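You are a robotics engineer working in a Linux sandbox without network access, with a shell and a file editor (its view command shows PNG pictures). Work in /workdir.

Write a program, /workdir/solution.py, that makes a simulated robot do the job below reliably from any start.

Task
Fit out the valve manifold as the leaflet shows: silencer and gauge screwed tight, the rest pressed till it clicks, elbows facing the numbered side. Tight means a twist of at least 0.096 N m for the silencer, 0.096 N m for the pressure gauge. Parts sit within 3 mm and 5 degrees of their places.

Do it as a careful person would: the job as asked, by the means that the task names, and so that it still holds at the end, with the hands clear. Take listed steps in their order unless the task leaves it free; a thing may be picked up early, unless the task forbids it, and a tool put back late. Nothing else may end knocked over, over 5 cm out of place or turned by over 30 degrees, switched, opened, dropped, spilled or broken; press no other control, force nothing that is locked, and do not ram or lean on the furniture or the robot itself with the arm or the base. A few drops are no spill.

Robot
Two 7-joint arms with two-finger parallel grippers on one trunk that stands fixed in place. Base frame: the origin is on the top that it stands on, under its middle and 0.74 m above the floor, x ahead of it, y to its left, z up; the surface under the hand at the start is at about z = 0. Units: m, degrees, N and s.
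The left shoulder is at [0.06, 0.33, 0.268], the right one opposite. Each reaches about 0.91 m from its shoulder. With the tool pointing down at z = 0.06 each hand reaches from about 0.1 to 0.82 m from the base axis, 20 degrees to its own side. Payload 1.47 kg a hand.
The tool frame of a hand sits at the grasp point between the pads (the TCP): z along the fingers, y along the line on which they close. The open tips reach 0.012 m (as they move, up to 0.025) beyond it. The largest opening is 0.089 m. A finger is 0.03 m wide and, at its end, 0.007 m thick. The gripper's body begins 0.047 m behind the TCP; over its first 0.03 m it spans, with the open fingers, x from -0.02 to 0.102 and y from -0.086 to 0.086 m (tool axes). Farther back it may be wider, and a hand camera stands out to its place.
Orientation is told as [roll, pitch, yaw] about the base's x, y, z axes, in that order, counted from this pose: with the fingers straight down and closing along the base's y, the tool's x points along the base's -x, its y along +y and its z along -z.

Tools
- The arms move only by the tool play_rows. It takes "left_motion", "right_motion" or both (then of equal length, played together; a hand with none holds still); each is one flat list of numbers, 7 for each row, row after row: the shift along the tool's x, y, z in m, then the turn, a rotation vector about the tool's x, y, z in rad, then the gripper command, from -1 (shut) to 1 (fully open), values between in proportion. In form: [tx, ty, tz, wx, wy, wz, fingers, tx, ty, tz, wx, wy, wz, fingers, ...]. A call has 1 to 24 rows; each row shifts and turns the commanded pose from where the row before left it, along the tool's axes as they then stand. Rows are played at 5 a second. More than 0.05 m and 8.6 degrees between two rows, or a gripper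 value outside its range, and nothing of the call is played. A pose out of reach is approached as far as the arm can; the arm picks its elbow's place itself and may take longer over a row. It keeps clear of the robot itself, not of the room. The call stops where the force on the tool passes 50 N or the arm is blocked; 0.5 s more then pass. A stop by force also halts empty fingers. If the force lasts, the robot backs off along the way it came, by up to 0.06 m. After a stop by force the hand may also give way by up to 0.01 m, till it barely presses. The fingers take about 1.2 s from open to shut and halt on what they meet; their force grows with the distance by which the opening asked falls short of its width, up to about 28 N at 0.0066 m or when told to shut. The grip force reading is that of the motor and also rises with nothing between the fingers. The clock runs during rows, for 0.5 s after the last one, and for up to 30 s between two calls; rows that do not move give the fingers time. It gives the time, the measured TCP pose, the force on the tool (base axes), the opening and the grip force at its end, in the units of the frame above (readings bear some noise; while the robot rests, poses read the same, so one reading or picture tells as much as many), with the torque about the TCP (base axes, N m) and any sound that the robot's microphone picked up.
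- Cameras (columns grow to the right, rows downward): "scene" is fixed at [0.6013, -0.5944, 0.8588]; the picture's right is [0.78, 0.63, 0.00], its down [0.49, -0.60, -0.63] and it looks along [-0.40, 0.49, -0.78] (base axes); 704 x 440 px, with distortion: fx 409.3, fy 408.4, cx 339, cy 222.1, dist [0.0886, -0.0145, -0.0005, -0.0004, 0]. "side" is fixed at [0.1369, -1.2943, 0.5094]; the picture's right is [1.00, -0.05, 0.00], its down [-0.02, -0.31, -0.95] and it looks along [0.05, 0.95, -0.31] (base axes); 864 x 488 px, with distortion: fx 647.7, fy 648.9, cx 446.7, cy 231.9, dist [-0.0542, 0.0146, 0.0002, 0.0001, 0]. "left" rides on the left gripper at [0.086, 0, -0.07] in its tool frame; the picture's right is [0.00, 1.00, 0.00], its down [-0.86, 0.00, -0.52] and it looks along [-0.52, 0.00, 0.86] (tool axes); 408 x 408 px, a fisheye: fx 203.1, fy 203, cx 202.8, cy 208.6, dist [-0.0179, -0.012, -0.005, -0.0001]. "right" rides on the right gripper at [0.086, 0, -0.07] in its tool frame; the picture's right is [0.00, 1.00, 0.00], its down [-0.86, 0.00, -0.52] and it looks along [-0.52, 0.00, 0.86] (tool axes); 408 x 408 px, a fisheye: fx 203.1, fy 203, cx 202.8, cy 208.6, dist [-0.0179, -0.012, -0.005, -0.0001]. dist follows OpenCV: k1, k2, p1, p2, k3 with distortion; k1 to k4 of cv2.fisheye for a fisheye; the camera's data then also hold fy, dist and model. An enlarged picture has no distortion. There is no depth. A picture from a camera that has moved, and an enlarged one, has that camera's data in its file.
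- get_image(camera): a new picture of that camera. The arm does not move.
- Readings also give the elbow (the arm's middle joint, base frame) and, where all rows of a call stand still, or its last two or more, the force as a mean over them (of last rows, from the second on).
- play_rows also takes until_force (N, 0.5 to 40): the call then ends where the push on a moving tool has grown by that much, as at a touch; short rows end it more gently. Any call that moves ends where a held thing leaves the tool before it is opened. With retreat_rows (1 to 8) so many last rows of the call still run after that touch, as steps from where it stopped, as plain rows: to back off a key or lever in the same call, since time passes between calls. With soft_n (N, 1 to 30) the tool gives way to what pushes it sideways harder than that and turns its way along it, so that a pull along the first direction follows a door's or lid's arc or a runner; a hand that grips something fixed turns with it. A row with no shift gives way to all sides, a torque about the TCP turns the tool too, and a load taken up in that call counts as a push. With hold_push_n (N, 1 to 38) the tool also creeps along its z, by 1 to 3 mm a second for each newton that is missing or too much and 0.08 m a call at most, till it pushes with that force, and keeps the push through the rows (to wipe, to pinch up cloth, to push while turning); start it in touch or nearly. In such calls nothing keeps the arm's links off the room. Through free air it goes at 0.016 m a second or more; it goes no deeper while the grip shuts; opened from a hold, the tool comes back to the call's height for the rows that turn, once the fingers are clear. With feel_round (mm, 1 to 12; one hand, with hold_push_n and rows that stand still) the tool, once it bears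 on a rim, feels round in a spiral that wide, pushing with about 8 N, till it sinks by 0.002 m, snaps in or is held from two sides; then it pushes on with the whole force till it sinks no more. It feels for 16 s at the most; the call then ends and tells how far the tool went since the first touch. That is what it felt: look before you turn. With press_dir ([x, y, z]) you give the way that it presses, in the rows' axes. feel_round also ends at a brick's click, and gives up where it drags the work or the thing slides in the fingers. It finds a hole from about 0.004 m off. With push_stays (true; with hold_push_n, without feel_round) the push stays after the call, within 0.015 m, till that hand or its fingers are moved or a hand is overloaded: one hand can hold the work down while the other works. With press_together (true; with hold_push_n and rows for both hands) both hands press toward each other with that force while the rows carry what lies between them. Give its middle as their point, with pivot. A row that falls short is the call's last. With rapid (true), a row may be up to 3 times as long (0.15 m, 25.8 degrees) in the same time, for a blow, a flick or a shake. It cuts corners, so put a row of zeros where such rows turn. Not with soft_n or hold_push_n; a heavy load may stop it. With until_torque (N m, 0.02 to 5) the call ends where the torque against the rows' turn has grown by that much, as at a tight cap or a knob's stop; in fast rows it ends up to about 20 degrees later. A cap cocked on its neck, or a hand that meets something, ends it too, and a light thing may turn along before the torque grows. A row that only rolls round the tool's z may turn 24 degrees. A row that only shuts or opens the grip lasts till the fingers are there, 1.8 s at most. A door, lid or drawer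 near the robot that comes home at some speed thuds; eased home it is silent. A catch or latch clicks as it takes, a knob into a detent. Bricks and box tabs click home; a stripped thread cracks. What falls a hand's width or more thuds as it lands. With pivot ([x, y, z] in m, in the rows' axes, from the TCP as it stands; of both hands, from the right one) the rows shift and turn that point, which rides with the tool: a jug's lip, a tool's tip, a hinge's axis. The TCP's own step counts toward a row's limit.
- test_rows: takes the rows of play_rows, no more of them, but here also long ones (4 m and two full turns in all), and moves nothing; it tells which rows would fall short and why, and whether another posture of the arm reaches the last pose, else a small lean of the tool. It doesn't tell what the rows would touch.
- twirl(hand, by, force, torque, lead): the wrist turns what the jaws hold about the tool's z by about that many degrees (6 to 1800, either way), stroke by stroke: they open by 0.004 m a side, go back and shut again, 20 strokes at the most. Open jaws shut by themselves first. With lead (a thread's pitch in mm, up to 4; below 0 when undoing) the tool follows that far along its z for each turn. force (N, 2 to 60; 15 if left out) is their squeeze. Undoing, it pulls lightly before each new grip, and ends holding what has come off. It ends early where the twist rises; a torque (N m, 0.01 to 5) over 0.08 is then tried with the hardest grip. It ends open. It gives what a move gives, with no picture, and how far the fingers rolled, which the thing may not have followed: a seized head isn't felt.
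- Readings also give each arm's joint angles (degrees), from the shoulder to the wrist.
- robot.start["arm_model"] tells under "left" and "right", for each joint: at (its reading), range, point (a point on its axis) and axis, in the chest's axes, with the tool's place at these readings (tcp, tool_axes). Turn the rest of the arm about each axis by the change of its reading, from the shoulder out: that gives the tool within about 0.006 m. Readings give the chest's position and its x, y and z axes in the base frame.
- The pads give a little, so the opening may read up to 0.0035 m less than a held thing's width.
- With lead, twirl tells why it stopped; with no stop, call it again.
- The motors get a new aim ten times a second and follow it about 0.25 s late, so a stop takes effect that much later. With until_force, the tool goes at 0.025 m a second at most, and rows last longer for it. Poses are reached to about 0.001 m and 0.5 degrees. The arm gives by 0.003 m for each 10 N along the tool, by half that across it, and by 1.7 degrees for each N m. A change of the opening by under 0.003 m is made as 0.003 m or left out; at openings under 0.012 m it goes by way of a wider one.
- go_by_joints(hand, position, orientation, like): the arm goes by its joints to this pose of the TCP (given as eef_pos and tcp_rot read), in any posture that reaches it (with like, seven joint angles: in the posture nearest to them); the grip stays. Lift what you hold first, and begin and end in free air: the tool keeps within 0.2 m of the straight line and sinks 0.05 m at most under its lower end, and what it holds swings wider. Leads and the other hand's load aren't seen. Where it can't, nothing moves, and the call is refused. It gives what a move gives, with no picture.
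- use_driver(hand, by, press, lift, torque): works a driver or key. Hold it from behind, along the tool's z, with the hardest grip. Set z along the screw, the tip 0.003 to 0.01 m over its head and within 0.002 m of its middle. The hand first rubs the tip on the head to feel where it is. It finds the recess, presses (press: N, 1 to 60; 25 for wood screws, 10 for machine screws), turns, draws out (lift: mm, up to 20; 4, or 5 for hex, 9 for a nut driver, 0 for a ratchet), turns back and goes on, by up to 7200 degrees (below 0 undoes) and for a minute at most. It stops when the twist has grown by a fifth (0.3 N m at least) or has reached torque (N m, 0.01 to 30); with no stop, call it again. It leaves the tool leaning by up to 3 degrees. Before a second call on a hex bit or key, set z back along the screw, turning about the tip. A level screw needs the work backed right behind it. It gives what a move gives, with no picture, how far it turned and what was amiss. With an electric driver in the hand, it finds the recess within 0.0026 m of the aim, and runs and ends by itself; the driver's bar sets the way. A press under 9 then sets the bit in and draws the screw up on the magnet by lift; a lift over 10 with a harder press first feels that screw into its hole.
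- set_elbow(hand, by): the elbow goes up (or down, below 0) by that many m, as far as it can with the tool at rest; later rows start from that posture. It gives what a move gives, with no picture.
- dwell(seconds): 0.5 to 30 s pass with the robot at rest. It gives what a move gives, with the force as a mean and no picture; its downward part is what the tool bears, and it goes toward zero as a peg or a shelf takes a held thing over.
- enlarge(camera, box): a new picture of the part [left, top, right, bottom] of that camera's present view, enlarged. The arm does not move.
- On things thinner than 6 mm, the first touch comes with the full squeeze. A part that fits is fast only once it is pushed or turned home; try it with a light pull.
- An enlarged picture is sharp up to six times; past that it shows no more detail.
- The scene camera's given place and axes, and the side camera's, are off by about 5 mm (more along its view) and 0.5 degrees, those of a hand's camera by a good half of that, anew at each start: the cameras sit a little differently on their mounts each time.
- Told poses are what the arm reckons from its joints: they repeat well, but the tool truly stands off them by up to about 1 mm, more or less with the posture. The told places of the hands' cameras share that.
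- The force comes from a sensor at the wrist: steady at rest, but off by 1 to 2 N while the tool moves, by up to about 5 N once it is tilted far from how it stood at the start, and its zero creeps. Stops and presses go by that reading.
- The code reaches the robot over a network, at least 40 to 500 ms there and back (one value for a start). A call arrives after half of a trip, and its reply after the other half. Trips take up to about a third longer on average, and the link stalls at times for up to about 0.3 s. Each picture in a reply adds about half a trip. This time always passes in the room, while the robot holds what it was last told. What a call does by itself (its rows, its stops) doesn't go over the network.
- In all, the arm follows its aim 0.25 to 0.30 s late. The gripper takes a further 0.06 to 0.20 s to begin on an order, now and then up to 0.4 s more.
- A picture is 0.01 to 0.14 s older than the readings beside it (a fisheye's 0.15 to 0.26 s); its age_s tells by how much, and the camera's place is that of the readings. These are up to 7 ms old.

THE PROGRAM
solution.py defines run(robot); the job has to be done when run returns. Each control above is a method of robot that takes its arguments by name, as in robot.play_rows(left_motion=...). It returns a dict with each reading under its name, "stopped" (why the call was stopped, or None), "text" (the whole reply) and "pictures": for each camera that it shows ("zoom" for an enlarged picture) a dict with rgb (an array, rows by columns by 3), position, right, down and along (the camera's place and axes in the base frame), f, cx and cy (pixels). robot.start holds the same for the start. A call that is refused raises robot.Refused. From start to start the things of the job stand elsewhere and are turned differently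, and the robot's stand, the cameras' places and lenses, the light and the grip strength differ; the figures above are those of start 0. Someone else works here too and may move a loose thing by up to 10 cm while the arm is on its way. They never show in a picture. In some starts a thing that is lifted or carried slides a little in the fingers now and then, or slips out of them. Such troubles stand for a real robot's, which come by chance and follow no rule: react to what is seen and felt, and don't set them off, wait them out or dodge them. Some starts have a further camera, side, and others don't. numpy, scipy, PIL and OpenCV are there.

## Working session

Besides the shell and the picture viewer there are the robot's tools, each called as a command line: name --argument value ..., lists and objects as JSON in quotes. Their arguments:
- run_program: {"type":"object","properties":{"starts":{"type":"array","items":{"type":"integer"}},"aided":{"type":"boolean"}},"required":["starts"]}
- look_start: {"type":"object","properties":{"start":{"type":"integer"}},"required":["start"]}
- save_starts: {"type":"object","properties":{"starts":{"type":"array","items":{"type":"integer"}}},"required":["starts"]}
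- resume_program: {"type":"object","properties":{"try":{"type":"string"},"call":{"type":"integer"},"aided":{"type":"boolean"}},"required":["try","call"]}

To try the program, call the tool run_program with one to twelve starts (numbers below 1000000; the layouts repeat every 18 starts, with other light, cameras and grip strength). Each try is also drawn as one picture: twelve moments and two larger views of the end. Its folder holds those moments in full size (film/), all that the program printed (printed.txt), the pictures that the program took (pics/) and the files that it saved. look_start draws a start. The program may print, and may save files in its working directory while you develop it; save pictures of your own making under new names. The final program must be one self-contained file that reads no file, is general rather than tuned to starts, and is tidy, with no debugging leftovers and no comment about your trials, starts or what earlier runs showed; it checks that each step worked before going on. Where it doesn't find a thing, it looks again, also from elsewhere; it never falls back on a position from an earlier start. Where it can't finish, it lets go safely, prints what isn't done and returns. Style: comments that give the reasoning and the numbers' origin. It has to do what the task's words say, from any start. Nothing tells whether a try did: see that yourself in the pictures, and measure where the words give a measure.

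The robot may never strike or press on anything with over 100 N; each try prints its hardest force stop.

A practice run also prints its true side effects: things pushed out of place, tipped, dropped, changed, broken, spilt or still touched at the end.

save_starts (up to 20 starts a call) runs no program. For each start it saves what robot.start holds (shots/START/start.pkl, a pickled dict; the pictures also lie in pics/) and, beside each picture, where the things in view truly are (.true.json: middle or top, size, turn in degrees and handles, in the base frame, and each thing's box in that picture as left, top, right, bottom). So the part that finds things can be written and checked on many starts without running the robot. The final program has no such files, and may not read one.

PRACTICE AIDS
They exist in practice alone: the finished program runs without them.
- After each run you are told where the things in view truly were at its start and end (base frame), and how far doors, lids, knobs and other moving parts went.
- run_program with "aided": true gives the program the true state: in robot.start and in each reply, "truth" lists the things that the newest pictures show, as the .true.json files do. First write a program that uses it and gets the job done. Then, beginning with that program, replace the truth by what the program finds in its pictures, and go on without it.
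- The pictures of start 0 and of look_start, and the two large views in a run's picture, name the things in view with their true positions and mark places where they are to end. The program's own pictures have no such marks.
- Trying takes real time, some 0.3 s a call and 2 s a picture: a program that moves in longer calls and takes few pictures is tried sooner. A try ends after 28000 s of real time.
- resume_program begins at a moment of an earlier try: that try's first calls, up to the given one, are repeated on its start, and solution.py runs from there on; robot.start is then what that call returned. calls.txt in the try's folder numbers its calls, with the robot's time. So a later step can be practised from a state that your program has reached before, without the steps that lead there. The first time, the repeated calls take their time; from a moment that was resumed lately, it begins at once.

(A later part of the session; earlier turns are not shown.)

```bash
cd /workdir; ls; ls dev; wc -l dev/p*.py; cat dev/build.sh; cat dev/p9_job.py
```

```text
dev
pics
runs
shots
solution.py
start0
RESUME
base.py
base2.py
build.sh
cam.py
e1.py
e10.py
e2.py
e3.py
e4.py
e5.py
e6.py
e7.py
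e8.py
e9.py
kin0.py
lib.py
log.py
mont.py
ortho.py
p0_head.py
p1_shape.py
p2_view.py
p3_eye.py
p4_parts.py
p5_arm.py
p6_world.py
p7_find.py
p8_plan.py
p9_job.py
shapefit.py
sub.py
t_ba.py
t_ba2.py
t_col.py
t_fin.py
t_fin2.py
t_fin3.py
t_find.py
t_parts.py
t_reach.py
   79 dev/p0_head.py
   34 dev/p1_shape.py
  195 dev/p2_view.py
   30 dev/p3_eye.py
  147 dev/p4_parts.py
  148 dev/p5_arm.py
  158 dev/p6_world.py
  145 dev/p7_find.py
  225 dev/p8_plan.py
  287 dev/p9_job.py
 1448 total
#!/bin/bash
# usage: build.sh [extra dev files]
cd /workdir/dev
cat p[0-9]*.py > ../solution.py
for f in "$@"; do printf '\n\n' >> ../solution.py; cat $f >> ../solution.py; done
python3 -c "import ast;ast.parse(open('/workdir/solution.py').read())" && wc -l ../solution.py
# ---------------------------------------------------------------- the job

class Fitter:
    """Does the leaflet's steps. One arm moves at a time, while the other waits or holds still."""

    def __init__(self, robot):
        self.body = Body(robot)
        self.bench = Bench([arm.shoulder for arm in self.body.arms.values()])
        self.planner = Planner(self.body.arms, self.bench)
        self.load = dict.fromkeys(HANDS)  # the part in each hand, with its pose in the tool's frame
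        self.surveys = 0

    # ---- moving

    def check(self, hand, stopped=None):
        """Raise if the last motion was stopped or the fingers have lost their part."""
        load = self.load[hand]
        if load and self.body.width(hand) < self.body.asked[hand] + 2 * MM:
            self.load[hand] = None
            raise Trouble(f"the {load.kind.name} is no longer in the {hand} hand")
        if stopped:
            raise Trouble(f"the {hand} arm was stopped: {stopped}")

    def move(self, hand, T, within=1.0, step=0.048):
        """Go straight to T, and correct what friction in the joints leaves over (mm)."""
        for _ in range(3):
            if np.linalg.norm(self.body.tool(hand)[:3, 3] - T[:3, 3]) < within * MM \
                    and angle(inv(T) @ self.body.tool(hand)) < within:
                return
            self.check(hand, self.body.line(hand, T, step))
        if np.linalg.norm(self.body.tool(hand)[:3, 3] - T[:3, 3]) > (within + 2) * MM:
            self.planner.barred[hand].append(T)
            raise Trouble(f"the {hand} hand does not get to {T[:3, 3].round(2)}")

    def travel(self, hand, T, within):
        body = self.body
        path = self.planner.route(hand, body.tool(hand), body.joints(hand)[6], T,
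                                  max(body.width(hand), body.asked[hand]), self.load[hand])
        self.check(hand, body.follow({hand: path}))
        self.move(hand, T, within)

    def park(self, hand, tucked=False):
        """Wait in the elbow-up posture; tucked, with the shoulder's wide housing turned to the back."""
        body = self.body
        if np.linalg.norm(body.tool(hand)[:3, 3] - PARKED[hand][:3, 3]) > 0.03:
            body.asked[hand] = WIDEST
            self.travel(hand, PARKED[hand], within=10)
        like = body.arms[hand].joints(PARKED[hand])
        if tucked:  # with the upper arm upright, the first and the third joint turn about one line
            like[[0, 2]] = -170, like[0] + 170
        if abs(body.joints(hand)[0] - like[0]) > 20:
            position, orientation = PARKING[hand]
            body.call("go_by_joints", hand=hand, position=position, orientation=orientation, like=like.tolist())

    def go(self, hand, T, within=3.0):
        """Travel to T, with the other arm out of the way unless it holds a part out."""
        body, other = self.body, OTHER[hand]
        if not self.load[other]:
            near = np.linalg.norm((T[:3, 3] - body.arms[other].shoulder)[:2]) < 0.28
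            self.park(other, tucked=near or body.joints(other)[0] < -140)
        if body.joints(hand)[0] < -140:
            self.park(hand)
        self.travel(hand, T, within)

    # ---- looking

    def survey(self):
        """Look over the whole table, each time from other places, and enter all the loose parts."""
        body, bench = self.body, self.bench
        x, views = (0.29, 0.35, 0.25)[self.surveys % 3], []
        for hand in HANDS:
            body.asked[hand] = WIDEST
            for y in (-0.02, 0.21, 0.44, 0.67):  # the camera rides 0.086 m nearer to the middle
                self.go(hand, pose(PARKED[hand][:3, :3], (x, SIDE[hand] * y, 0.3)), within=10)
                views.append(body.picture(hand))
            if not self.surveys:
                body.eyes[hand].learn_mat([view.data["rgb"] for view in views[-4:]])
                body.eyes[hand].calibrate(body.picture(hand, (95, 140, 311, 356)), body.width(hand))
        self.surveys += 1
        charts = [Chart(view, WIDEST) for view in views]
        if bench.manifold is None:
            bench.manifold = find_manifold(charts)
            if bench.manifold is None:
                raise Trouble("the manifold is not to be seen")
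            lay_out(bench, charts)
        bench.loose = []
        for chart in charts:
            find_parts(chart, bench, self.missing())

    def missing(self):
        """The kinds of the parts that are still to be fitted."""
        return list(dict.fromkeys(kind for kind, _, _ in STEPS[len(self.bench.fitted):]))

    def look(self, hand, thing, like):
        """Look at a part from close by and enter what is there. Returns it as now seen, or None."""
        body, bench = self.body, self.bench
        T = next(self.planner.lookouts(hand, thing.middle, like), None)
        if T is None:
            raise Trouble(f"the {hand} hand gets no close look at the {thing.kind.name}")
        body.asked[hand] = WIDEST
        self.go(hand, T)
        chart = Chart(body.close_up(hand, thing.middle + 0.055 * CORNERS @ T[:3, :3].T), WIDEST)
        bench.loose = [other for other in bench.loose if other is not thing and not chart.shows(other)]
        find_parts(chart, bench, self.missing())
        seen = [other for other in bench.loose if other.kind is thing.kind and chart.shows(other)]
        return min(seen, key=lambda other: np.linalg.norm(other.middle - thing.middle), default=None)

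    # ---- handling

    def feel_down(self, hand, T, force=4):
        """Go the last 25 mm to T slowly enough to stop at a touch. Returns how much is left."""
        self.move(hand, T @ shift(z=-0.025), within=0.7)
        self.body.line(hand, T, step=0.003, until_force=force)
        self.check(hand)
        return apply(inv(self.body.tool(hand)), T[:3, 3])[2]

    def close(self, hand, kind, grasp):
        """Squeeze fully: the fingers are asked for 10 mm less than the part's width."""
        self.body.grip(hand, max(grasp.width - 10 * MM, 0))
        self.load[hand] = Thing(kind, inv(grasp.tool))
        self.check(hand)

    def release(self, hand, opening):
        self.load[hand] = None
        self.body.grip(hand, opening)
        self.move(hand, self.body.tool(hand) @ shift(z=-BACK), within=5)

    def pick(self, thing, plan):
        hand, T = plan.hand, thing.pose @ plan.grasp.tool
        self.body.asked[hand] = plan.opening
        self.go(hand, T @ shift(z=-BACK))
        if self.feel_down(hand, T) > 2 * MM:
            raise Trouble(f"the fingers met something on their way to the {thing.kind.name}")
        self.close(hand, thing.kind, plan.grasp)
        self.bench.loose.remove(thing)
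        self.move(hand, moved(self.body.tool(hand), BACK * Z), within=5, step=0.02)

    def put_aside(self, plan):
        hand, T = plan.hand, plan.aside.pose @ plan.grasp.tool
        self.go(hand, moved(T, BACK * Z))
        self.feel_down(hand, T, force=3)
        self.release(hand, plan.opening)
        self.bench.enter(plan.aside)

    def lay_down(self, hand):
        """Leave what a hand holds on the mat, to be picked up afresh."""
        body = self.body
        T = self.planner.laying(hand, self.load[hand], body.width(hand), body.tool(hand)[:3, 3])
        self.go(hand, moved(T, BACK * Z))
        self.feel_down(hand, T, force=3)
        self.release(hand, body.width(hand) + 12 * MM)

    def hand_over(self, giver, taker):
        body, load = self.body, self.load[giver]
        kind, grasp = load.kind, taking(load.kind)
        self.go(giver, self.planner.meeting(giver, load.pose @ grasp.tool), within=1)
        part = body.tool(giver) @ load.pose
        body.asked[taker] = WIDEST
        self.go(taker, part @ grasp.tool @ shift(z=-BACK), within=1)
        # The giver's pads centre the part along its x; between them it may have slid and swung.
        view = body.close_up(taker, apply(part, kind.middle + 1.6 * (kind.points - kind.middle)))
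        pinch = part @ shift(z=max(kind.give[0], 8 * MM))
        seen, share = refit_swung(kind.solids, part, pinch, X, view, (0.7, 3, 2, 6, 0.5, 0.5),
                                  [(hand_outline(body.width(giver)), body.tool(giver))])
        _, across, up = apply(inv(pinch) @ seen @ inv(part), pinch[:3, 3]) * (share > 0.4)
        print("   pass %.2f %.1f %.1f" % (share, across * 1000, up * 1000), np.degrees(rotvec(inv(part) @ seen)).round(1), part[:3, 3].round(2))
        part = part @ shift(0, across, up)
        # Fingers that come 15 mm wide on either side set a swung part straight as they close.
        body.grip(taker, min(grasp.width + 30 * MM, 0.056))
        if self.feel_down(taker, part @ shift(z=max(-up - MM, 0)) @ grasp.tool) > 4 * MM:
            raise Trouble(f"the {taker} hand met something on its way to the {kind.name}")
        self.close(taker, kind, grasp)
        self.load[taker].pose[2, 3] = (inv(body.tool(taker)) @ part)[2, 3]
        self.release(giver, WIDEST)
        self.park(giver)

    def aim(self, hand, place):
        """From one picture of both, where the part's place truly is and how it sits in the fingers."""
        body, bench, load, tool = self.body, self.bench, self.load[hand], self.body.tool(hand)
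        near = apply(place, load.kind.middle * (1, 1, 0)) + 0.04 * CORNERS
        view = body.close_up(hand, np.vstack([near, apply(tool, load.points)]))
        fingers = (hand_solids(body.width(hand))[:6], tool)
        part, share = refit_swung(load.kind.solids, tool @ load.pose, tool @ shift(z=0.015), Y, view,
                                  (2, 0.5, 1, 0.5, 1.5, 0.5), [fingers])
        manifold, share2 = refit(MANIFOLD[1:] + PEGS, bench.manifold, place, [view],
                                 (2, 2, 0.3, 0.1, 0.1, 0.5), (12, 8, 4, 2),
                                 [fingers, (load.kind.solids, part)] + bench.standing()[1:])
        print("   aim %.2f %.2f" % (share, share2), (apply(inv(tool @ load.pose), part[:3, 3]) * 1000).round(1),
              np.degrees(rotvec(inv(tool @ load.pose) @ part)).round(1),
              ((manifold @ inv(bench.manifold) @ place - place)[:3, 3] * 1000).round(1))
        if share < 0.35 or abs(part[2, 2]) < math.cos(math.radians(10)):
            raise Trouble(f"the {load.kind.name} sits askew in the fingers")
        load.pose = inv(tool) @ part
        return manifold @ inv(bench.manifold) @ place if share2 > 0.3 else place

    def push(self, hand, place, force, **options):
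        """Push along the fingers with that force. Returns how far the part still stands above its place."""
        self.body.follow({hand: [self.body.tool(hand)] * 12}, hold_push_n=force, **options)
        self.check(hand)
        print("   left over", force, options, ((self.body.tool(hand) @ self.load[hand].pose - place)[:3, 3] * 1000).round(1))
        return (self.body.tool(hand) @ self.load[hand].pose - place)[2, 3]

    def insert(self, hand, seat):
        body, load = self.body, self.load[hand]
        kind = load.kind
        grasp = Grasp(inv(load.pose) @ shift(z=tips(body.width(hand))), body.width(hand))
        place = self.planner.fitting(hand, kind, grasp, seat, self.bench.heights())
        entry = self.bench.fixed.at(apply(place, kind.skin[kind.skin[:, 2] < MM] * 1.5)).max() - seat[2, 3]
        self.go(hand, moved(place, (entry + 0.02) * Z) @ inv(load.pose), within=1)
        place = self.aim(hand, place)
        self.move(hand, moved(place, (entry + 0.002) * Z) @ inv(load.pose), within=0.5)
        body.heard = ""
        if self.push(hand, place, 8) > entry - 3 * MM:
            self.push(hand, place, 8 if kind.thread else 14, feel_round=4)
        if kind.thread:
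            for _ in range(3):
                body.call("twirl", hand=hand, by=1080, force=25, torque=0.15, lead=1.3)
                print("   left over", ((body.tool(hand) @ load.pose - place)[:3, 3] * 1000).round(1))
                body.close_up(hand, apply(place, kind.middle + 1.5 * (kind.points - kind.middle)))
        else:
            for force in (14, 20, 28, 38):
                if "snap" not in body.heard:
                    self.push(hand, place, force)
        self.release(hand, grasp.width + 12 * MM)
        body.close_up(hand, apply(place, kind.middle + 1.5 * (kind.points - kind.middle)))
        self.bench.fitted.append(Thing(kind, place))

    def step(self, kind, seat):
        """One go at a step: returns with the part fitted, or with it shifted or seen anew."""
        bench, planner = self.bench, self.planner
        things = sorted((thing for thing in bench.loose if thing.kind is kind), key=lambda thing: -thing.score)
        if not things:
            return self.survey()
        thing = things[0]
        plan = planner.plan(thing, seat)
        if plan is None:
            raise Trouble(f"no grasp is free on the {kind.name}")
        for _ in HANDS:  # what one hand sees may call for the other
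            looker = plan.hand
            thing = self.look(looker, thing, thing.pose @ plan.grasp.tool)
            plan = thing and planner.plan(thing, seat)
            if not plan:
                return None
            if plan.hand == looker:
                break
        self.pick(thing, plan)
        if plan.aside:
            return self.put_aside(plan)
        if plan.fitter != plan.hand:
            self.hand_over(plan.hand, plan.fitter)
        return self.insert(plan.fitter, seat)

    def clear(self):
        """After a trouble: empty both hands and take them away."""
        body = self.body
        busy = [hand for hand in HANDS if np.linalg.norm(body.tool(hand)[:3, 3] - PARKED[hand][:3, 3]) > 0.03]
        for hand in sorted(busy, key=lambda hand: self.load[hand] is not None):
            if not self.load[hand]:
                body.grip(hand, body.width(hand) + 8 * MM)
            body.line(hand, body.tool(hand) @ shift(z=-BACK))
            if self.load[hand]:
                self.lay_down(hand)
            self.park(hand)

    def work(self):
        for number, (kind, place, where) in enumerate(STEPS):
            if number < len(self.bench.fitted):
                continue
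            if self.bench.manifold is None:
                self.survey()
            for _ in range(6):
                try:
                    self.step(kind, self.bench.place(place))
                except Trouble as trouble:
                    print(f"{kind.name} {where}: {trouble}")
                    self.clear()
                    self.survey()
                if len(self.bench.fitted) > number:
                    break
            else:
                return
        for hand in HANDS:
            self.park(hand)


def run(robot):
    Fitter(robot).work()
```

```bash
cd /workdir; cat dev/p0_head.py dev/p1_shape.py dev/p2_view.py
```

```text
"""Fit out the valve manifold as its leaflet shows."""
import functools
import itertools
import math

import cv2
import numpy as np
from scipy.spatial import ConvexHull
from scipy.spatial.distance import cdist
from scipy.spatial.transform import Rotation

MM = 0.001
X, Y, Z = np.eye(3)
HANDS = ("left", "right")
SIDE = {"left": 1, "right": -1}
OTHER = {"left": "right", "right": "left"}


# ---------------------------------------------------------------- poses

def unit(v):
    return np.asarray(v, float) / np.linalg.norm(v)


def pose(R=None, p=(0, 0, 0)):
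    T = np.eye(4)
    T[:3, :3] = np.eye(3) if R is None else R
    T[:3, 3] = p
    return T


def shift(x=0.0, y=0.0, z=0.0):
    return pose(p=(x, y, z))


def turn(axis, degrees):
    return pose(cv2.Rodrigues(unit(axis) * math.radians(degrees))[0])


def twist(v):
    """Pose from a shift (m) and a rotation vector (rad)."""
    return pose(cv2.Rodrigues(np.array(v[3:6], float))[0], v[:3])


def inv(T):
    return pose(T[:3, :3].T, -T[:3, :3].T @ T[:3, 3])


def apply(T, points):
    return np.asarray(points) @ T[:3, :3].T + T[:3, 3]


def rotvec(T):
    return Rotation.from_matrix(T[:3, :3]).as_rotvec()


def angle(T):
    return math.degrees(np.linalg.norm(rotvec(T)))


def frame(z, x, p=(0, 0, 0)):
    """Pose with that z axis and with its x axis as near to x as can be."""
    z = unit(z)
    x = unit(x - z * np.dot(x, z))
    return pose(np.stack([x, np.cross(z, x), z], 1), p)


def moved(T, by):
    """T shifted along the base's axes."""
    return pose(T[:3, :3], T[:3, 3] + by)


DOWN = np.diag([-1.0, 1.0, -1.0])  # the tool's axes at roll = pitch = yaw = 0


def tool_pose(position, rpy):
    return pose(Rotation.from_euler("xyz", rpy, degrees=True).as_matrix() @ DOWN, position)


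# ---------------------------------------------------------------- shapes

class Solid:
    """A convex piece of one colour. A mark is a flat patch printed on another piece."""

    def __init__(self, colour, points, mark=False):
        self.colour, self.mark = colour, mark
        self.points = np.array(points, float) * MM
        self.middle = self.points.mean(0)
        self.planes = np.unique(ConvexHull(self.points).equations.round(7), axis=0)

    def crossing(self, origin, rays):
        """Where each ray origin + t * ray enters and leaves the piece (a miss: enter > leave)."""
        height = self.planes[:, :3] @ origin + self.planes[:, 3]
        slope = rays @ self.planes[:, :3].T
        t = -height / np.where(np.abs(slope) < 1e-12, 1e-12, slope)
        return np.where(slope <= -1e-12, t, -np.inf).max(1), np.where(slope > -1e-12, t, np.inf).min(1)

    def distance(self, points):
        """Distance to the farthest face: never more than the true one, negative inside."""
        return (points @ self.planes[:, :3].T + self.planes[:, 3]).max(1)


def box(colour, xs, ys, zs, mark=False):
    return Solid(colour, [(x, y, z) for x in xs for y in ys for z in zs], mark)


def lathe(colour, profile, at=(0, 0, 0), axis=Z, sides=20, mark=False):
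    """A round piece from (height, diameter) pairs along an axis."""
    a = np.arange(sides) * 2 * np.pi / sides
    points = [(d / 2 * math.cos(t), d / 2 * math.sin(t), h) for h, d in profile for t in a]
    return Solid(colour, apply(frame(axis, Y if abs(axis[1]) < 0.5 else X, at), points), mark)


# ---------------------------------------------------------------- pictures

MAT, DARK, LIGHT, RED, GREEN, BLUE, BRASS, STEEL = range(8)


def ramp(v, low, high):
    return np.clip((v - low) / (high - low), 0, 1)


def hue(rgb):
    logs = np.log(rgb + 6)
    return logs[..., [0, 2]] - logs[..., 1:2]


def mat_among(colours, guess):
    """The mat's colour among these, from a guess at it; the guess itself where little of it shows."""
    for _ in range(3):
        near = (np.linalg.norm(hue(colours) - hue(guess), axis=1) < 0.1) \
            & (np.abs(np.log((colours[:, 1] + 6) / guess[1])) < 0.5)
        if near.mean() > 0.08:
            guess = np.median(colours[near], 0)
    return guess


class View:
    """A hand camera's picture, with the tool's pose at that moment."""

    def __init__(self, picture, tool, eye):
        self.data, self.tool, self.eye = picture, tool, eye
        self.rgb = picture["rgb"].astype(np.float32)
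        self.smooth = cv2.GaussianBlur(self.rgb, (0, 0), 0.7)

    def mat(self):
        """The mat's colour in this picture, which serves as its white balance."""
        return mat_among(self.smooth[::4, ::4].reshape(-1, 3), self.eye.mat)

    @property
    def camera(self):
        return self.tool @ self.eye.mount

    def pixels(self, points, T=None):
        """Pixels of points; T takes them into the camera's frame (default: from the base's)."""
        return pixels(self.data, apply(inv(self.camera) if T is None else T, points))

    def inside(self, uv, margin=3):
        h, w = self.rgb.shape[:2]
        ok = (uv[..., 0] > margin) & (uv[..., 0] < w - 1 - margin) \
            & (uv[..., 1] > margin) & (uv[..., 1] < h - 1 - margin)
        if self.data.get("model") == "fisheye":  # the picture is a disc as wide as the frame
            ok &= np.hypot(uv[..., 0] - self.data["cx"], uv[..., 1] - self.data["cy"]) < w / 2 - margin
        return ok

    def sample(self, uv, image=None):
        uv = uv.astype(np.float32)
        return cv2.remap(self.smooth if image is None else image, uv[..., 0], uv[..., 1],
                         cv2.INTER_LINEAR, borderMode=cv2.BORDER_REPLICATE)

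    def classes(self, rgb):
        """Each pixel's membership of MAT ... STEEL.

        With u = log(red / green) and v = log(blue / green), taken against the mat, grey lies at
        (0.24, 0.12), red at (1.4, 0), blue at (-0.15, 0.7), green at (-0.85, -0.45) and brass at
        (0.5, -0.35), in light and shade alike. The ramps stand about half way between these.
        Steel is any grey. It may mirror the mat, and so may black, which glare makes as bright as that.
        """
        logs = np.log(rgb / self.mat + 0.08)
        u, v = logs[..., 0] - logs[..., 1], logs[..., 2] - logs[..., 1]
        red = ramp(u + 0.5 * v, 0.55, 0.85)
        blue = ramp(v - 0.5 * u, 0.2, 0.4)
        green = ramp(-u - v, 0.2, 0.4) * ramp(-np.maximum(u, v), 0.04, 0.12)
        brass = ramp(0.5 * u - v, 0.12, 0.3) * ramp(u, 0.1, 0.25) * (1 - red)
        plain = np.clip(1 - red - blue - green - brass, 0, 1)
        level = logs.mean(-1)
        grey = np.maximum(ramp(u + 0.5 * v, 0.07, 0.18), np.maximum(ramp(-level, 1.0, 1.3), ramp(level, 0.55, 0.75)))
        dark = np.maximum(grey * (1 - ramp(level, 0.0, 0.4)), 0.7 * ramp(-level, 0.4, 0.9))
        return np.stack([plain * (1 - grey), plain * dark, plain * grey * ramp(level, -0.35, 0.05),
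                         red, green, blue, brass, plain * (0.55 + 0.45 * grey)], -1).astype(np.float32)


def pixels(lens, points):
    """Pixels of points given in the camera's frame: OpenCV's fisheye model, or a pinhole."""
    x, y, z = np.moveaxis(points, -1, 0)
    if lens.get("model") == "fisheye":
        r = np.hypot(x, y) + 1e-12
        t = np.arctan2(r, z)
        bent = np.minimum(t, 1.3)  # the polynomial holds only within the lens's field
        scale = t * np.polyval(list(lens["dist"][::-1]) + [1], bent * bent) / r
    else:
        scale = 1 / np.maximum(z, 1e-4)
    return np.stack([lens["f"] * x * scale + lens["cx"],
                     lens.get("fy", lens["f"]) * y * scale + lens["cy"]], -1)


def rims(view, solids, T, screens=(), spacing=4):
    """Points on the visible outlines of the solids (T: their frame into the camera's).

    Returns the points, the outward normals in the picture and the colours inside.
    Screens are (solids, pose in the camera's frame) of other things that may hide them.
    """
    origin = inv(T)[:3, 3]
    out = []
    for solid in solids:
        seen = apply(T, solid.points)
        if seen[:, 2].min() < 0.02:
            continue
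        corners = solid.points[cv2.convexHull((seen[:, :2] / seen[:, 2:]).astype(np.float32) * 1000,
                                              returnPoints=False).ravel()]
        corners = np.vstack([corners, corners[:1]])
        along = np.r_[0, np.cumsum(np.linalg.norm(np.diff(view.pixels(corners, T), axis=0), axis=1))]
        s = np.arange(spacing / 2, along[-1], max(spacing, along[-1] / 250))
        points, ahead, behind = (np.stack([np.interp((s + d) % along[-1], along, c) for c in corners.T], 1)
                                 for d in (0, 2.5, -2.5))
        uv = view.pixels(points, T)
        chord = view.pixels(ahead, T) - view.pixels(behind, T)
        length = np.linalg.norm(chord, axis=1)
        keep = (length > 4.6) & view.inside(uv, 6)  # a short chord means a corner
        normals = np.stack([chord[:, 1], -chord[:, 0]], 1) / np.maximum(length, 1e-9)[:, None]
        # A point is of no use where another piece hides it or goes on in the same colour.
        beyond = points + 0.04 * (points - solid.middle)
        for other in solids:
            if other is not solid and not other.mark:
                enter, leave = other.crossing(origin, beyond - origin)
                same = other.colour == solid.colour and not solid.mark
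                keep &= ~((enter < leave) & (same | (enter < 0.99)))
        for others, S in screens:
            there = inv(S)
            rays = apply(there @ T, beyond) - there[:3, 3]
            for other in others:
                enter, leave = other.crossing(there[:3, 3], rays)
                keep &= ~((enter < leave) & (leave > 0) & ((enter < 0.99) | (other.colour == solid.colour)))
        out.append((points[keep], normals[keep], np.full(keep.sum(), solid.colour)))
    if not out:
        return np.zeros((0, 3)), np.zeros((0, 2)), np.zeros(0, int)
    return [np.concatenate(part) for part in zip(*out)]


def edges(view, uv, normals, colours, reach):
    """Along each normal, the offset (px) of the best edge within reach, and its strength."""
    span = int(math.ceil(reach)) + 4
    steps = np.arange(-span, span + 1)
    profile = view.sample(uv[:, None] + steps[None, :, None] * normals[:, None])
    inner, outer = profile[:, :-4], profile[:, 4:]
    # A change of hue counts for more than one of brightness, which a shadow also makes.
    ratio = np.log(outer + 12) - np.log(inner + 12)
    bright = ratio.mean(2, keepdims=True)
    contrast = np.sqrt(bright[..., 0] ** 2 + 9 * ((ratio - bright) ** 2).sum(2))
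    likeness = np.take_along_axis(view.classes(profile), colours[:, None, None], 2)[..., 0]
    contrast *= 0.15 + np.maximum(likeness[:, :-4] - likeness[:, 4:], 0)
    offsets = steps[2:-2]
    best = (contrast * np.exp(-0.5 * (offsets / (0.8 * reach)) ** 2))[:, 2:-2].argmax(1) + 2
    # The edge lies at the centroid of the steepest change between the colours on its two sides.
    rows = np.arange(len(uv))
    way = outer[rows, best] - inner[rows, best]
    slope = np.einsum("ijk,ik->ij", profile[:, 2:] - profile[:, :-2], way)
    around = best[:, None] + 1 + np.arange(-3, 4)
    slope = np.take_along_axis(slope, around, 1)
    weight = np.maximum(slope - 0.4 * slope.max(1, keepdims=True), 0) + 1e-9
    return (weight * steps[1:-1][around]).sum(1) / weight.sum(1), contrast[rows, best]


def fit(sights, sigma, reaches):
    """Least-squares fit of outlines to the pictures' edges.

    sights: (view, solids, place, screens), where place(x) is the solids' pose in that camera's
    frame for the unknowns x. These start at 0 and have the prior spread sigma.
    Returns x and the share of the outlines that ends on an edge.
    """
    sigma = np.array(sigma, float)
    x, share = np.zeros(len(sigma)), 0.0
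    for reach in reaches:
        gaps, slopes, trust = [], [], []
        for view, solids, place, screens in sights:
            points, normals, colours = rims(view, solids, place(x), screens)
            if len(points) < 5:
                continue
            uv = view.pixels(points, place(x))
            offset, strength = edges(view, uv, normals, colours, reach)
            slopes.append(np.stack([((view.pixels(points, place(x + d)) - uv) * normals).sum(1) * 1000
                                    for d in np.diag(sigma / 1000)], 1))
            gaps.append(offset)
            trust.append(np.clip(strength / 0.15 - 0.3, 0, 1))
        if not gaps:
            return x, 0.0
        gaps, J, trust = np.concatenate(gaps), np.concatenate(slopes), np.concatenate(trust)
        step = np.zeros(len(x))
        for scale in (reach / 2, reach / 3, reach / 4, reach / 4):
            # Cauchy weights; neighbouring points err alike, so each counts as good to 2 px.
            w = trust / (1 + ((gaps - J @ step) / scale) ** 2) / 4
            step = np.linalg.solve(J.T @ (w[:, None] * J) + np.eye(len(x)), J.T @ (w * gaps) - x / sigma)
        x = x + step * sigma
        share = float(np.mean(trust * (np.abs(gaps - J @ step) < 1.5)))
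    return x, share
```

```bash
cd /workdir; cat dev/p3_eye.py dev/p4_parts.py dev/p5_arm.py
```

```text
class Eye:
    """What is known of one hand's camera: its place on the tool and how it shows the mat."""

    def __init__(self, picture, tool):
        axes = np.stack([picture[k] for k in ("right", "down", "along")], 1)
        self.mount = inv(tool) @ pose(Rotation.from_matrix(axes).as_matrix(), picture["position"])
        self.lens = {k: v for k, v in picture.items() if k != "rgb"}
        self.size = picture["rgb"].shape[0]
        self.learn_mat([picture["rgb"]])

    def learn_mat(self, pictures):
        """The mat is the greenest large area that the pictures show."""
        colours = np.vstack([cv2.blur(rgb.astype(np.float32), (5, 5))[:len(rgb) * 3 // 5:2, ::2].reshape(-1, 3)
                             for rgb in pictures])
        colours = colours[colours.sum(1) > 60]
        order = np.argsort(hue(colours).sum(1))
        self.mat = mat_among(colours, np.median(colours[order[len(order) // 20:len(order) // 5]], 0))

    def calibrate(self, view, width):
        """The camera sits some 3 mm and 0.3 degrees off its given place: the fingers show where."""
        outline, tries = hand_outline(width), []
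        for guess in ((0, 0, 0), (0, 3, 0), (0, -3, 0), (2, 0, 3), (-2, 0, -3), (-2, 0, 3), (2, 0, -3)):
            first = moved(self.mount, np.array(guess) * MM)
            x, share = fit([(view, outline, lambda x: inv(twist(x) @ first), [])],
                           [0.004] * 3 + [0.005] * 3, (14, 10, 6, 3, 2, 2))
            tries.append((share, twist(x) @ first))
        share, self.mount = max(tries, key=lambda t: t[0])
        return share


# ---------------------------------------------------------------- the gripper

WIDEST = 0.0888


def tips(width):
    """How far the fingertips reach beyond the TCP: they ride on links 55 mm long."""
    return math.sqrt(0.055 ** 2 - (width / 2 - 0.0089) ** 2) - 0.030


def hand_outline(width):
    """What a camera sees of a gripper: the pads, the fingers and the edge of its body."""
    def slab(side, half, inner, outer, end, radius):
        arc = [(half - radius + radius * math.cos(a), end - radius + radius * math.sin(a))
               for a in np.radians([0, 30, 60, 90])] + [(half, -37)]
        return Solid(DARK, [(s * x, side * (width / 2 / MM + y), tips(width) / MM + z)
                            for x, z in arc for s in (-1, 1) for y in (inner, outer)])

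    return [slab(side, *size) for side in (-1, 1)
            for size in ((14.6, -0.2, 1.8, -0.95, 2.7), (16, 1.3, 6.2, 0, 3.9), (16, 1.3, 7.4, -9.2, 0.5))] \
        + [box(LIGHT, (5, 24.7), (-24, 24), (-76, -46.5))]


def hand_boxes(width):
    """Boxes (mm, tool frame) that hold the fingers, and those that hold the rest of the hand."""
    w, t = width / 2 / MM, tips(width) / MM
    fingers = [((-16, 16), sorted((side * w, side * (w + thick))), (t - top, t - bottom))
               for side in (-1, 1) for thick, bottom, top in ((6.5, 0, 9), (13, 9, 25), (21, 25, 45))]
    links = 53 + 0.8 * w
    return fingers, [((-20, 20), (-links, links), (-77, t - 45)),
                     ((-28, 28), (-52, 52), (-77, -46)),
                     ((-38, 38), (-52, 52), (-150, -77)),
                     ((20, 102), (-22, 22), (-90, -54)),    # the camera on its stalk
                     ((-56, -30), (-25, 25), (-120, -78)),  # the connector
                     ((-48, 48), (-48, 48), (-280, -150))]  # the wrist


def hand_solids(width):
    return [box(DARK, *sides) for sides in sum(hand_boxes(width), [])]


@functools.lru_cache(maxsize=None)
def hand_cloud(millimetres, margin):
    """Points all over the hand at that opening, with the fingers widened by the margin (mm)."""
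    def skin(sides, grow, spacing):
        axes = [np.linspace(a - g, b + g, int((b - a + 2 * g) / spacing) + 2) for (a, b), g in zip(sides, grow)]
        grid = np.stack(np.meshgrid(*axes), -1).reshape(-1, 3)
        return grid[((grid == grid.min(0)) | (grid == grid.max(0))).sum(1) >= 1]

    fingers, rest = hand_boxes(millimetres * MM)
    return np.vstack([skin(sides, (margin, margin, 0), 5) for sides in fingers]
                     + [skin(sides, [margin + 3] * 3, 20) for sides in rest]) * MM


# ---------------------------------------------------------------- the parts

class Kind:
    """A sort of part. Its frame: z up and x toward the back as it is fitted, origin underneath.

    rests: the directions in that frame that can point down, the usual ones first.
    give: where along z the hand holds it that picks it off its side, and its width across x there.
    take: x and z of the fingertips of the hand that fits it, and its width across y there.
    """

    def __init__(self, name, solids, rests, give, take, round_=False, thread=False):
        self.name, self.solids, self.rests = name, solids, [unit(rest) for rest in rests]
        self.give, self.take = np.array(give) * MM, np.array(take) * MM
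        self.round, self.thread = round_, thread
        self.points = np.vstack([solid.points for solid in solids])
        self.middle = (self.points.min(0) + self.points.max(0)) / 2
        self.height = self.points[:, 2].max()
        # Its main colours, and a third of the least area (mm2) that these cover in any view.
        bulk = max(solids, key=lambda solid: ConvexHull(solid.points).volume)
        self.colours = [solid.colour for solid in solids if solid is bulk or solid.mark]
        self.least = np.prod(np.sort(np.ptp(bulk.points, axis=0) / MM)[:2]) / 3

    def skin(self):
        """Points all over its surface, about 2 mm apart."""
        points = [self.points]
        for solid in self.solids:
            for a, b, c in solid.points[ConvexHull(solid.points).simplices]:
                count = int(max(map(np.linalg.norm, (b - a, c - a, c - b))) / (2 * MM)) + 1
                points.append([a + ((b - a) * i + (c - a) * j) / count
                               for i in range(count + 1) for j in range(count + 1 - i)])
        points = np.vstack(points)
        return points[np.unique(np.rint(points / (1.5 * MM)), axis=0, return_index=True)[1]]

    def resting(self, down, yaw, at):
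        """Its pose with that direction down and its middle over a point of the ground."""
        T = turn(Z, yaw) @ inv(frame(-down, X if abs(down[0]) < 0.9 else Z))
        return moved(T, at - apply(T, self.middle) * (1, 1, 0) + Z * (self.points @ down).max())


def valve(name, colour):
    return Kind(name, [box(colour, (-36, 36), (-10, 10), (0, 28)), box(DARK, (9.2, 35.8), (-9.7, 9.7), (28, 46))],
                [Y, -Y, -Z, (-18, 0, 45), X, -X], give=(13, 72), take=(-12, 9, 20))


def block(xs, ys, top):
    return [box(STEEL, xs, ys, (-32, top)), box(LIGHT, xs, ys, (top, top + 0.01), mark=True)]


# All sizes are in mm, measured on close-ups from the hands' cameras.
BLUE_VALVE, RED_VALVE, GREEN_VALVE = valve("blue valve", BLUE), valve("red valve", RED), valve("green valve", GREEN)
PLATE = Kind("blanking plate",
             [box(DARK, (-36, 36), (-10, 10), (0, 18)), box(LIGHT, (24, 31.3), (-7.2, 7.2), (18, 18.1), mark=True)],
             [-Z, Y, -Y, Z], give=(6, 72), take=(-14, 7, 20))
ELBOW = Kind("elbow",
             [lathe(STEEL, [(0, 6.6), (0.7, 7.6), (16, 7.6)]), lathe(DARK, [(16, 13.5), (40, 13.5), (42, 9.6)]),
              lathe(DARK, [(0, 12.6), (18, 12.6)], (0, 0, 33.6), -X),
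              lathe(BLUE, [(18, 14.1), (22, 14.1)], (0, 0, 33.6), -X)],
             [Y, -Y], give=(-2, 8), take=(-4, 19.5, 13.5))
STOPPER = Kind("stopper",
               [lathe(RED, [(0, 6.8), (0.6, 7.8), (16, 7.8)]),
                lathe(RED, [(16, 11.8), (17.5, 14.8), (32.5, 14.8), (34, 11.8)])],
               [Y, Z], give=(-2, 8), take=(0, 19.5, 14.8), round_=True)
SILENCER = Kind("silencer",
                [lathe(BRASS, [(0, 11), (1, 12.4), (8, 12.4)]), lathe(BRASS, [(8, 19.4), (16.3, 19.4)], sides=6),
                 lathe(BRASS, [(16.3, 16), (30, 16), (43.8, 11.9)])],
                [Y, -Z, Z], give=(1, 18.5), take=(0, 20, 16), round_=True, thread=True)
GAUGE = Kind("gauge",
             [lathe(BRASS, [(0, 11), (1, 12.4), (8, 12.4)]), lathe(BRASS, [(8, 16), (19, 16)]),
              lathe(DARK, [(19, 39.6), (39.3, 39.6)], sides=32), lathe(LIGHT, [(39.3, 36), (39.4, 36)], mark=True)],
             [-Z, (0, 0.8, -0.6), Y, Z], give=(29, 40), take=(0, 22, 40), round_=True, thread=True)

# The manifold's frame lies in the middle of its top, with the numbered side toward -x.
MANIFOLD_TOP = 0.032
STATION = {number: 45 * (3 - number) for number in range(1, 6)}  # y, from the left to the right
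MANIFOLD = block((-60, 60), (-175, 175), 0) \
    + [box(DARK, (-14.8, 54.8), (y - 9.4, y + 9.4), (0, 0.3), mark=True) for y in STATION.values()] \
    + [lathe(BRASS, [(0, 16), (7, 16)], (-45, y, 0)) for y in STATION.values()] \
    + [lathe(DARK, [(0, 13), (0.1, 13)], (0, y, 0), mark=True) for y in (-148, 148)]
PEGS = [lathe(STEEL, [(0, across), (6, across), (8.3, across - 3)], (x, y, 0), mark=True)
        for y in STATION.values() for x, across in ((-2, 10), (42, 6))]
FLANGES = [box(DARK, (-56, 56), sorted((175 * side, 194 * side)), (-32, -26)) for side in (-1, 1)] \
    + [lathe(DARK, [(-26, 9), (-22, 9)], (x, 185 * side, 0)) for side in (-1, 1) for x in (-40, 40)]
HOLDER = block((-26.5, 85), (-433, -233), -10)  # the block bolted down beside it

# The leaflet's steps in their order, each with the part's place (mm) in the manifold's frame.
STEPS = [(kind, (20, STATION[number], 0), f"at station {number}") for kind, number in
         ((BLUE_VALVE, 1), (RED_VALVE, 2), (BLUE_VALVE, 3), (GREEN_VALVE, 5), (PLATE, 4))] \
    + [(kind, (-45, STATION[number], -9), f"in port {number}") for kind, number in
       ((ELBOW, 1), (ELBOW, 2), (ELBOW, 3), (ELBOW, 5), (STOPPER, 4))] \
    + [(SILENCER, (0, -148, -8), "in the right-hand hole"), (GAUGE, (0, 148, -8), "in the left-hand hole")]


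# ---------------------------------------------------------------- arms

class Trouble(Exception):
    """A step did not go as it should."""


class Arm:
    """One arm's kinematics. Plans keep the third joint at 0, which is the elbow-up posture."""

    def __init__(self, start, hand):
        model = start["arm_model"][hand]
        chest = pose(np.array(start["chest axes"]).T, start["chest position"])
        self.at, self.range = np.array(model["at"]), np.array(model["range"])
        self.points = apply(chest, model["point"])
        self.axes = np.array(model["axis"]) @ chest[:3, :3].T
        self.tool = chest @ pose(Rotation.from_matrix(np.array(model["tool_axes"]).T).as_matrix(), model["tcp"])
        self.shoulder = self.points[0]

    def forward(self, joints):
        """The tool's pose, and a point and the axis of each joint."""
        T, points, axes = np.eye(4), [], []
        for point, axis, change in zip(self.points, self.axes, np.radians(joints - self.at)):
            points.append(apply(T, point))
            axes.append(T[:3, :3] @ axis)
            R = cv2.Rodrigues(axis * change)[0]
            T = T @ pose(R, point - R @ point)
        return T @ self.tool, np.array(points), np.array(axes)

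    def joints(self, T):
        """Joint angles for a tool pose by damped Newton steps, limits aside; None if too far."""
        wrist = apply(T, (0, 0, -0.25)) - self.shoulder
        q = np.array([self.axes[0, 2] * math.degrees(math.atan2(wrist[1], wrist[0])), 0, 0, 120, 0, 60, 0.0])
        now = self.forward(q)
        q[6] = math.degrees(now[2][6] @ rotvec(T @ inv(now[0])))
        free = [0, 1, 3, 4, 5, 6]
        for _ in range(30):
            now, points, axes = self.forward(q)
            error = np.r_[T[:3, 3] - now[:3, 3], 0.3 * rotvec(T @ inv(now))]
            if np.linalg.norm(error) < 2e-4:
                return (q + 180) % 360 - 180 + 360 * (np.arange(7) == 3) * (q > 180)
            J = np.vstack([np.cross(axes, now[:3, 3] - points).T, 0.3 * axes.T])[:, free]
            step = np.degrees(J.T @ np.linalg.solve(J @ J.T + 1e-4 * np.eye(6), error))
            q[free] += step * min(1, 30 / np.abs(step).max())
        return None

    def allows(self, joints, folded):
        """Whether each joint has some room left, the wrist's roll the most, and the elbow is still bent.

        Where it has to, the arm gets 20 mm nearer to its own foot by swinging its folded elbow aside.
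        """
        room = np.minimum(joints - self.range[:, 0], self.range[:, 1] - joints)
        return joints[3] > 35 and bool(np.all(room > (4, 4, 4, -2.5 if folded else 3, 4, 4, 15)))

    def spine(self, joints):
        """Points along the middle of the arm, from its foot to the fingertips and the camera."""
        T, points, _ = self.forward(joints)
        knots = np.vstack([self.shoulder * (1, 1, 0), points[[0, 3, 5, 6]],
                           apply(T, [(0, 0, -0.03), (0.05, 0, -0.07)])])
        return np.concatenate([np.linspace(a, b, 5) for a, b in zip(knots, knots[1:])])


def straight(start, end, step=0.048, swing=8.3):
    """Poses from just after start to end, close enough to be one row each."""
    change = inv(start) @ end
    count = math.ceil(max(np.linalg.norm(change[:3, 3]) / step, angle(change) / swing, 1e-6))
    whole = np.r_[change[:3, 3], rotvec(change)]
    return [start @ twist(whole * k / count) for k in range(1, count + 1)]


def paced(poses):
    """As few of these closely spaced poses, after the first, as keep each step within a row."""
    path = poses[:1]
    for this, following in zip(poses, poses[1:]):
        if len(straight(path[-1], following)) > 1:
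            path += straight(path[-1], this)
    return path[1:] + straight(path[-1], poses[-1])


class Body:
    """The robot's controls in terms of poses, with the latest readings."""

    def __init__(self, robot):
        self.robot, self.state = robot, dict(robot.start)
        self.arms = {hand: Arm(robot.start, hand) for hand in HANDS}
        self.eyes = {hand: Eye(robot.start["pictures"][hand], self.tool(hand)) for hand in HANDS}
        self.asked = {hand: self.width(hand) for hand in HANDS}
        self.heard = ""

    def call(self, control, **arguments):
        try:
            reply = getattr(self.robot, control)(**arguments)
        except self.robot.Refused as refusal:
            raise Trouble(f"{control} was refused: {refusal}")
        self.state.update(reply)
        self.heard += str(reply.get("heard", ""))
        return reply

    def tool(self, hand):
        return tool_pose(self.state[hand + "_eef_pos"], self.state[hand + "_tcp_rot"])

    def width(self, hand):
        return self.state[hand + "_grip_width"]

    def force(self, hand):
        return np.array(self.state[hand + "_contact_force"])

    def joints(self, hand):
        return np.array(self.state[hand + "_joint angles"])

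    def rows(self, hand, path):
        grip = float(np.clip(2 * self.asked[hand] / WIDEST - 1, -1, 1))
        steps = [inv(a) @ b for a, b in zip([self.tool(hand)] + path, path)]
        return [[*map(float, step[:3, 3]), *map(float, rotvec(step)), grip] for step in steps]

    def follow(self, paths, **options):
        """Play one path for each hand named. Returns why the motion was stopped, or None."""
        count = max(map(len, paths.values()))
        rows = {hand: self.rows(hand, path + path[-1:] * (count - len(path))) for hand, path in paths.items()}
        for first in range(0, count, 24):
            motions = {hand + "_motion": sum(own[first:first + 24], []) for hand, own in rows.items()}
            if self.call("play_rows", **motions, **options)["stopped"]:
                break
        return self.state["stopped"]

    def line(self, hand, T, step=0.048, **options):
        return self.follow({hand: straight(self.tool(hand), T, step)}, **options)

    def grip(self, hand, width):
        self.asked[hand] = width
        self.follow({hand: [self.tool(hand)]})

    def picture(self, hand, box=None):
        """The hand camera's whole view, or the part in a box of its pixels, enlarged."""
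        if box is None:
            picture = self.call("get_image", camera=hand)["pictures"][hand]
        else:
            picture = self.call("enlarge", camera=hand, box=[int(v) for v in box])["pictures"]["zoom"]
        return View(picture, self.tool(hand), self.eyes[hand])

    def close_up(self, hand, points):
        """An enlarged picture of the points, up to the six times that stay sharp."""
        eye = self.eyes[hand]
        uv = pixels(eye.lens, apply(inv(self.tool(hand) @ eye.mount), points))
        half = np.clip(np.ptp(uv, axis=0).max() / 2, eye.size / 12, eye.size / 3)
        middle = np.clip((uv.min(0) + uv.max(0)) / 2, half, eye.size - 1 - half)
        return self.picture(hand, np.r_[middle - half, middle + half])
```

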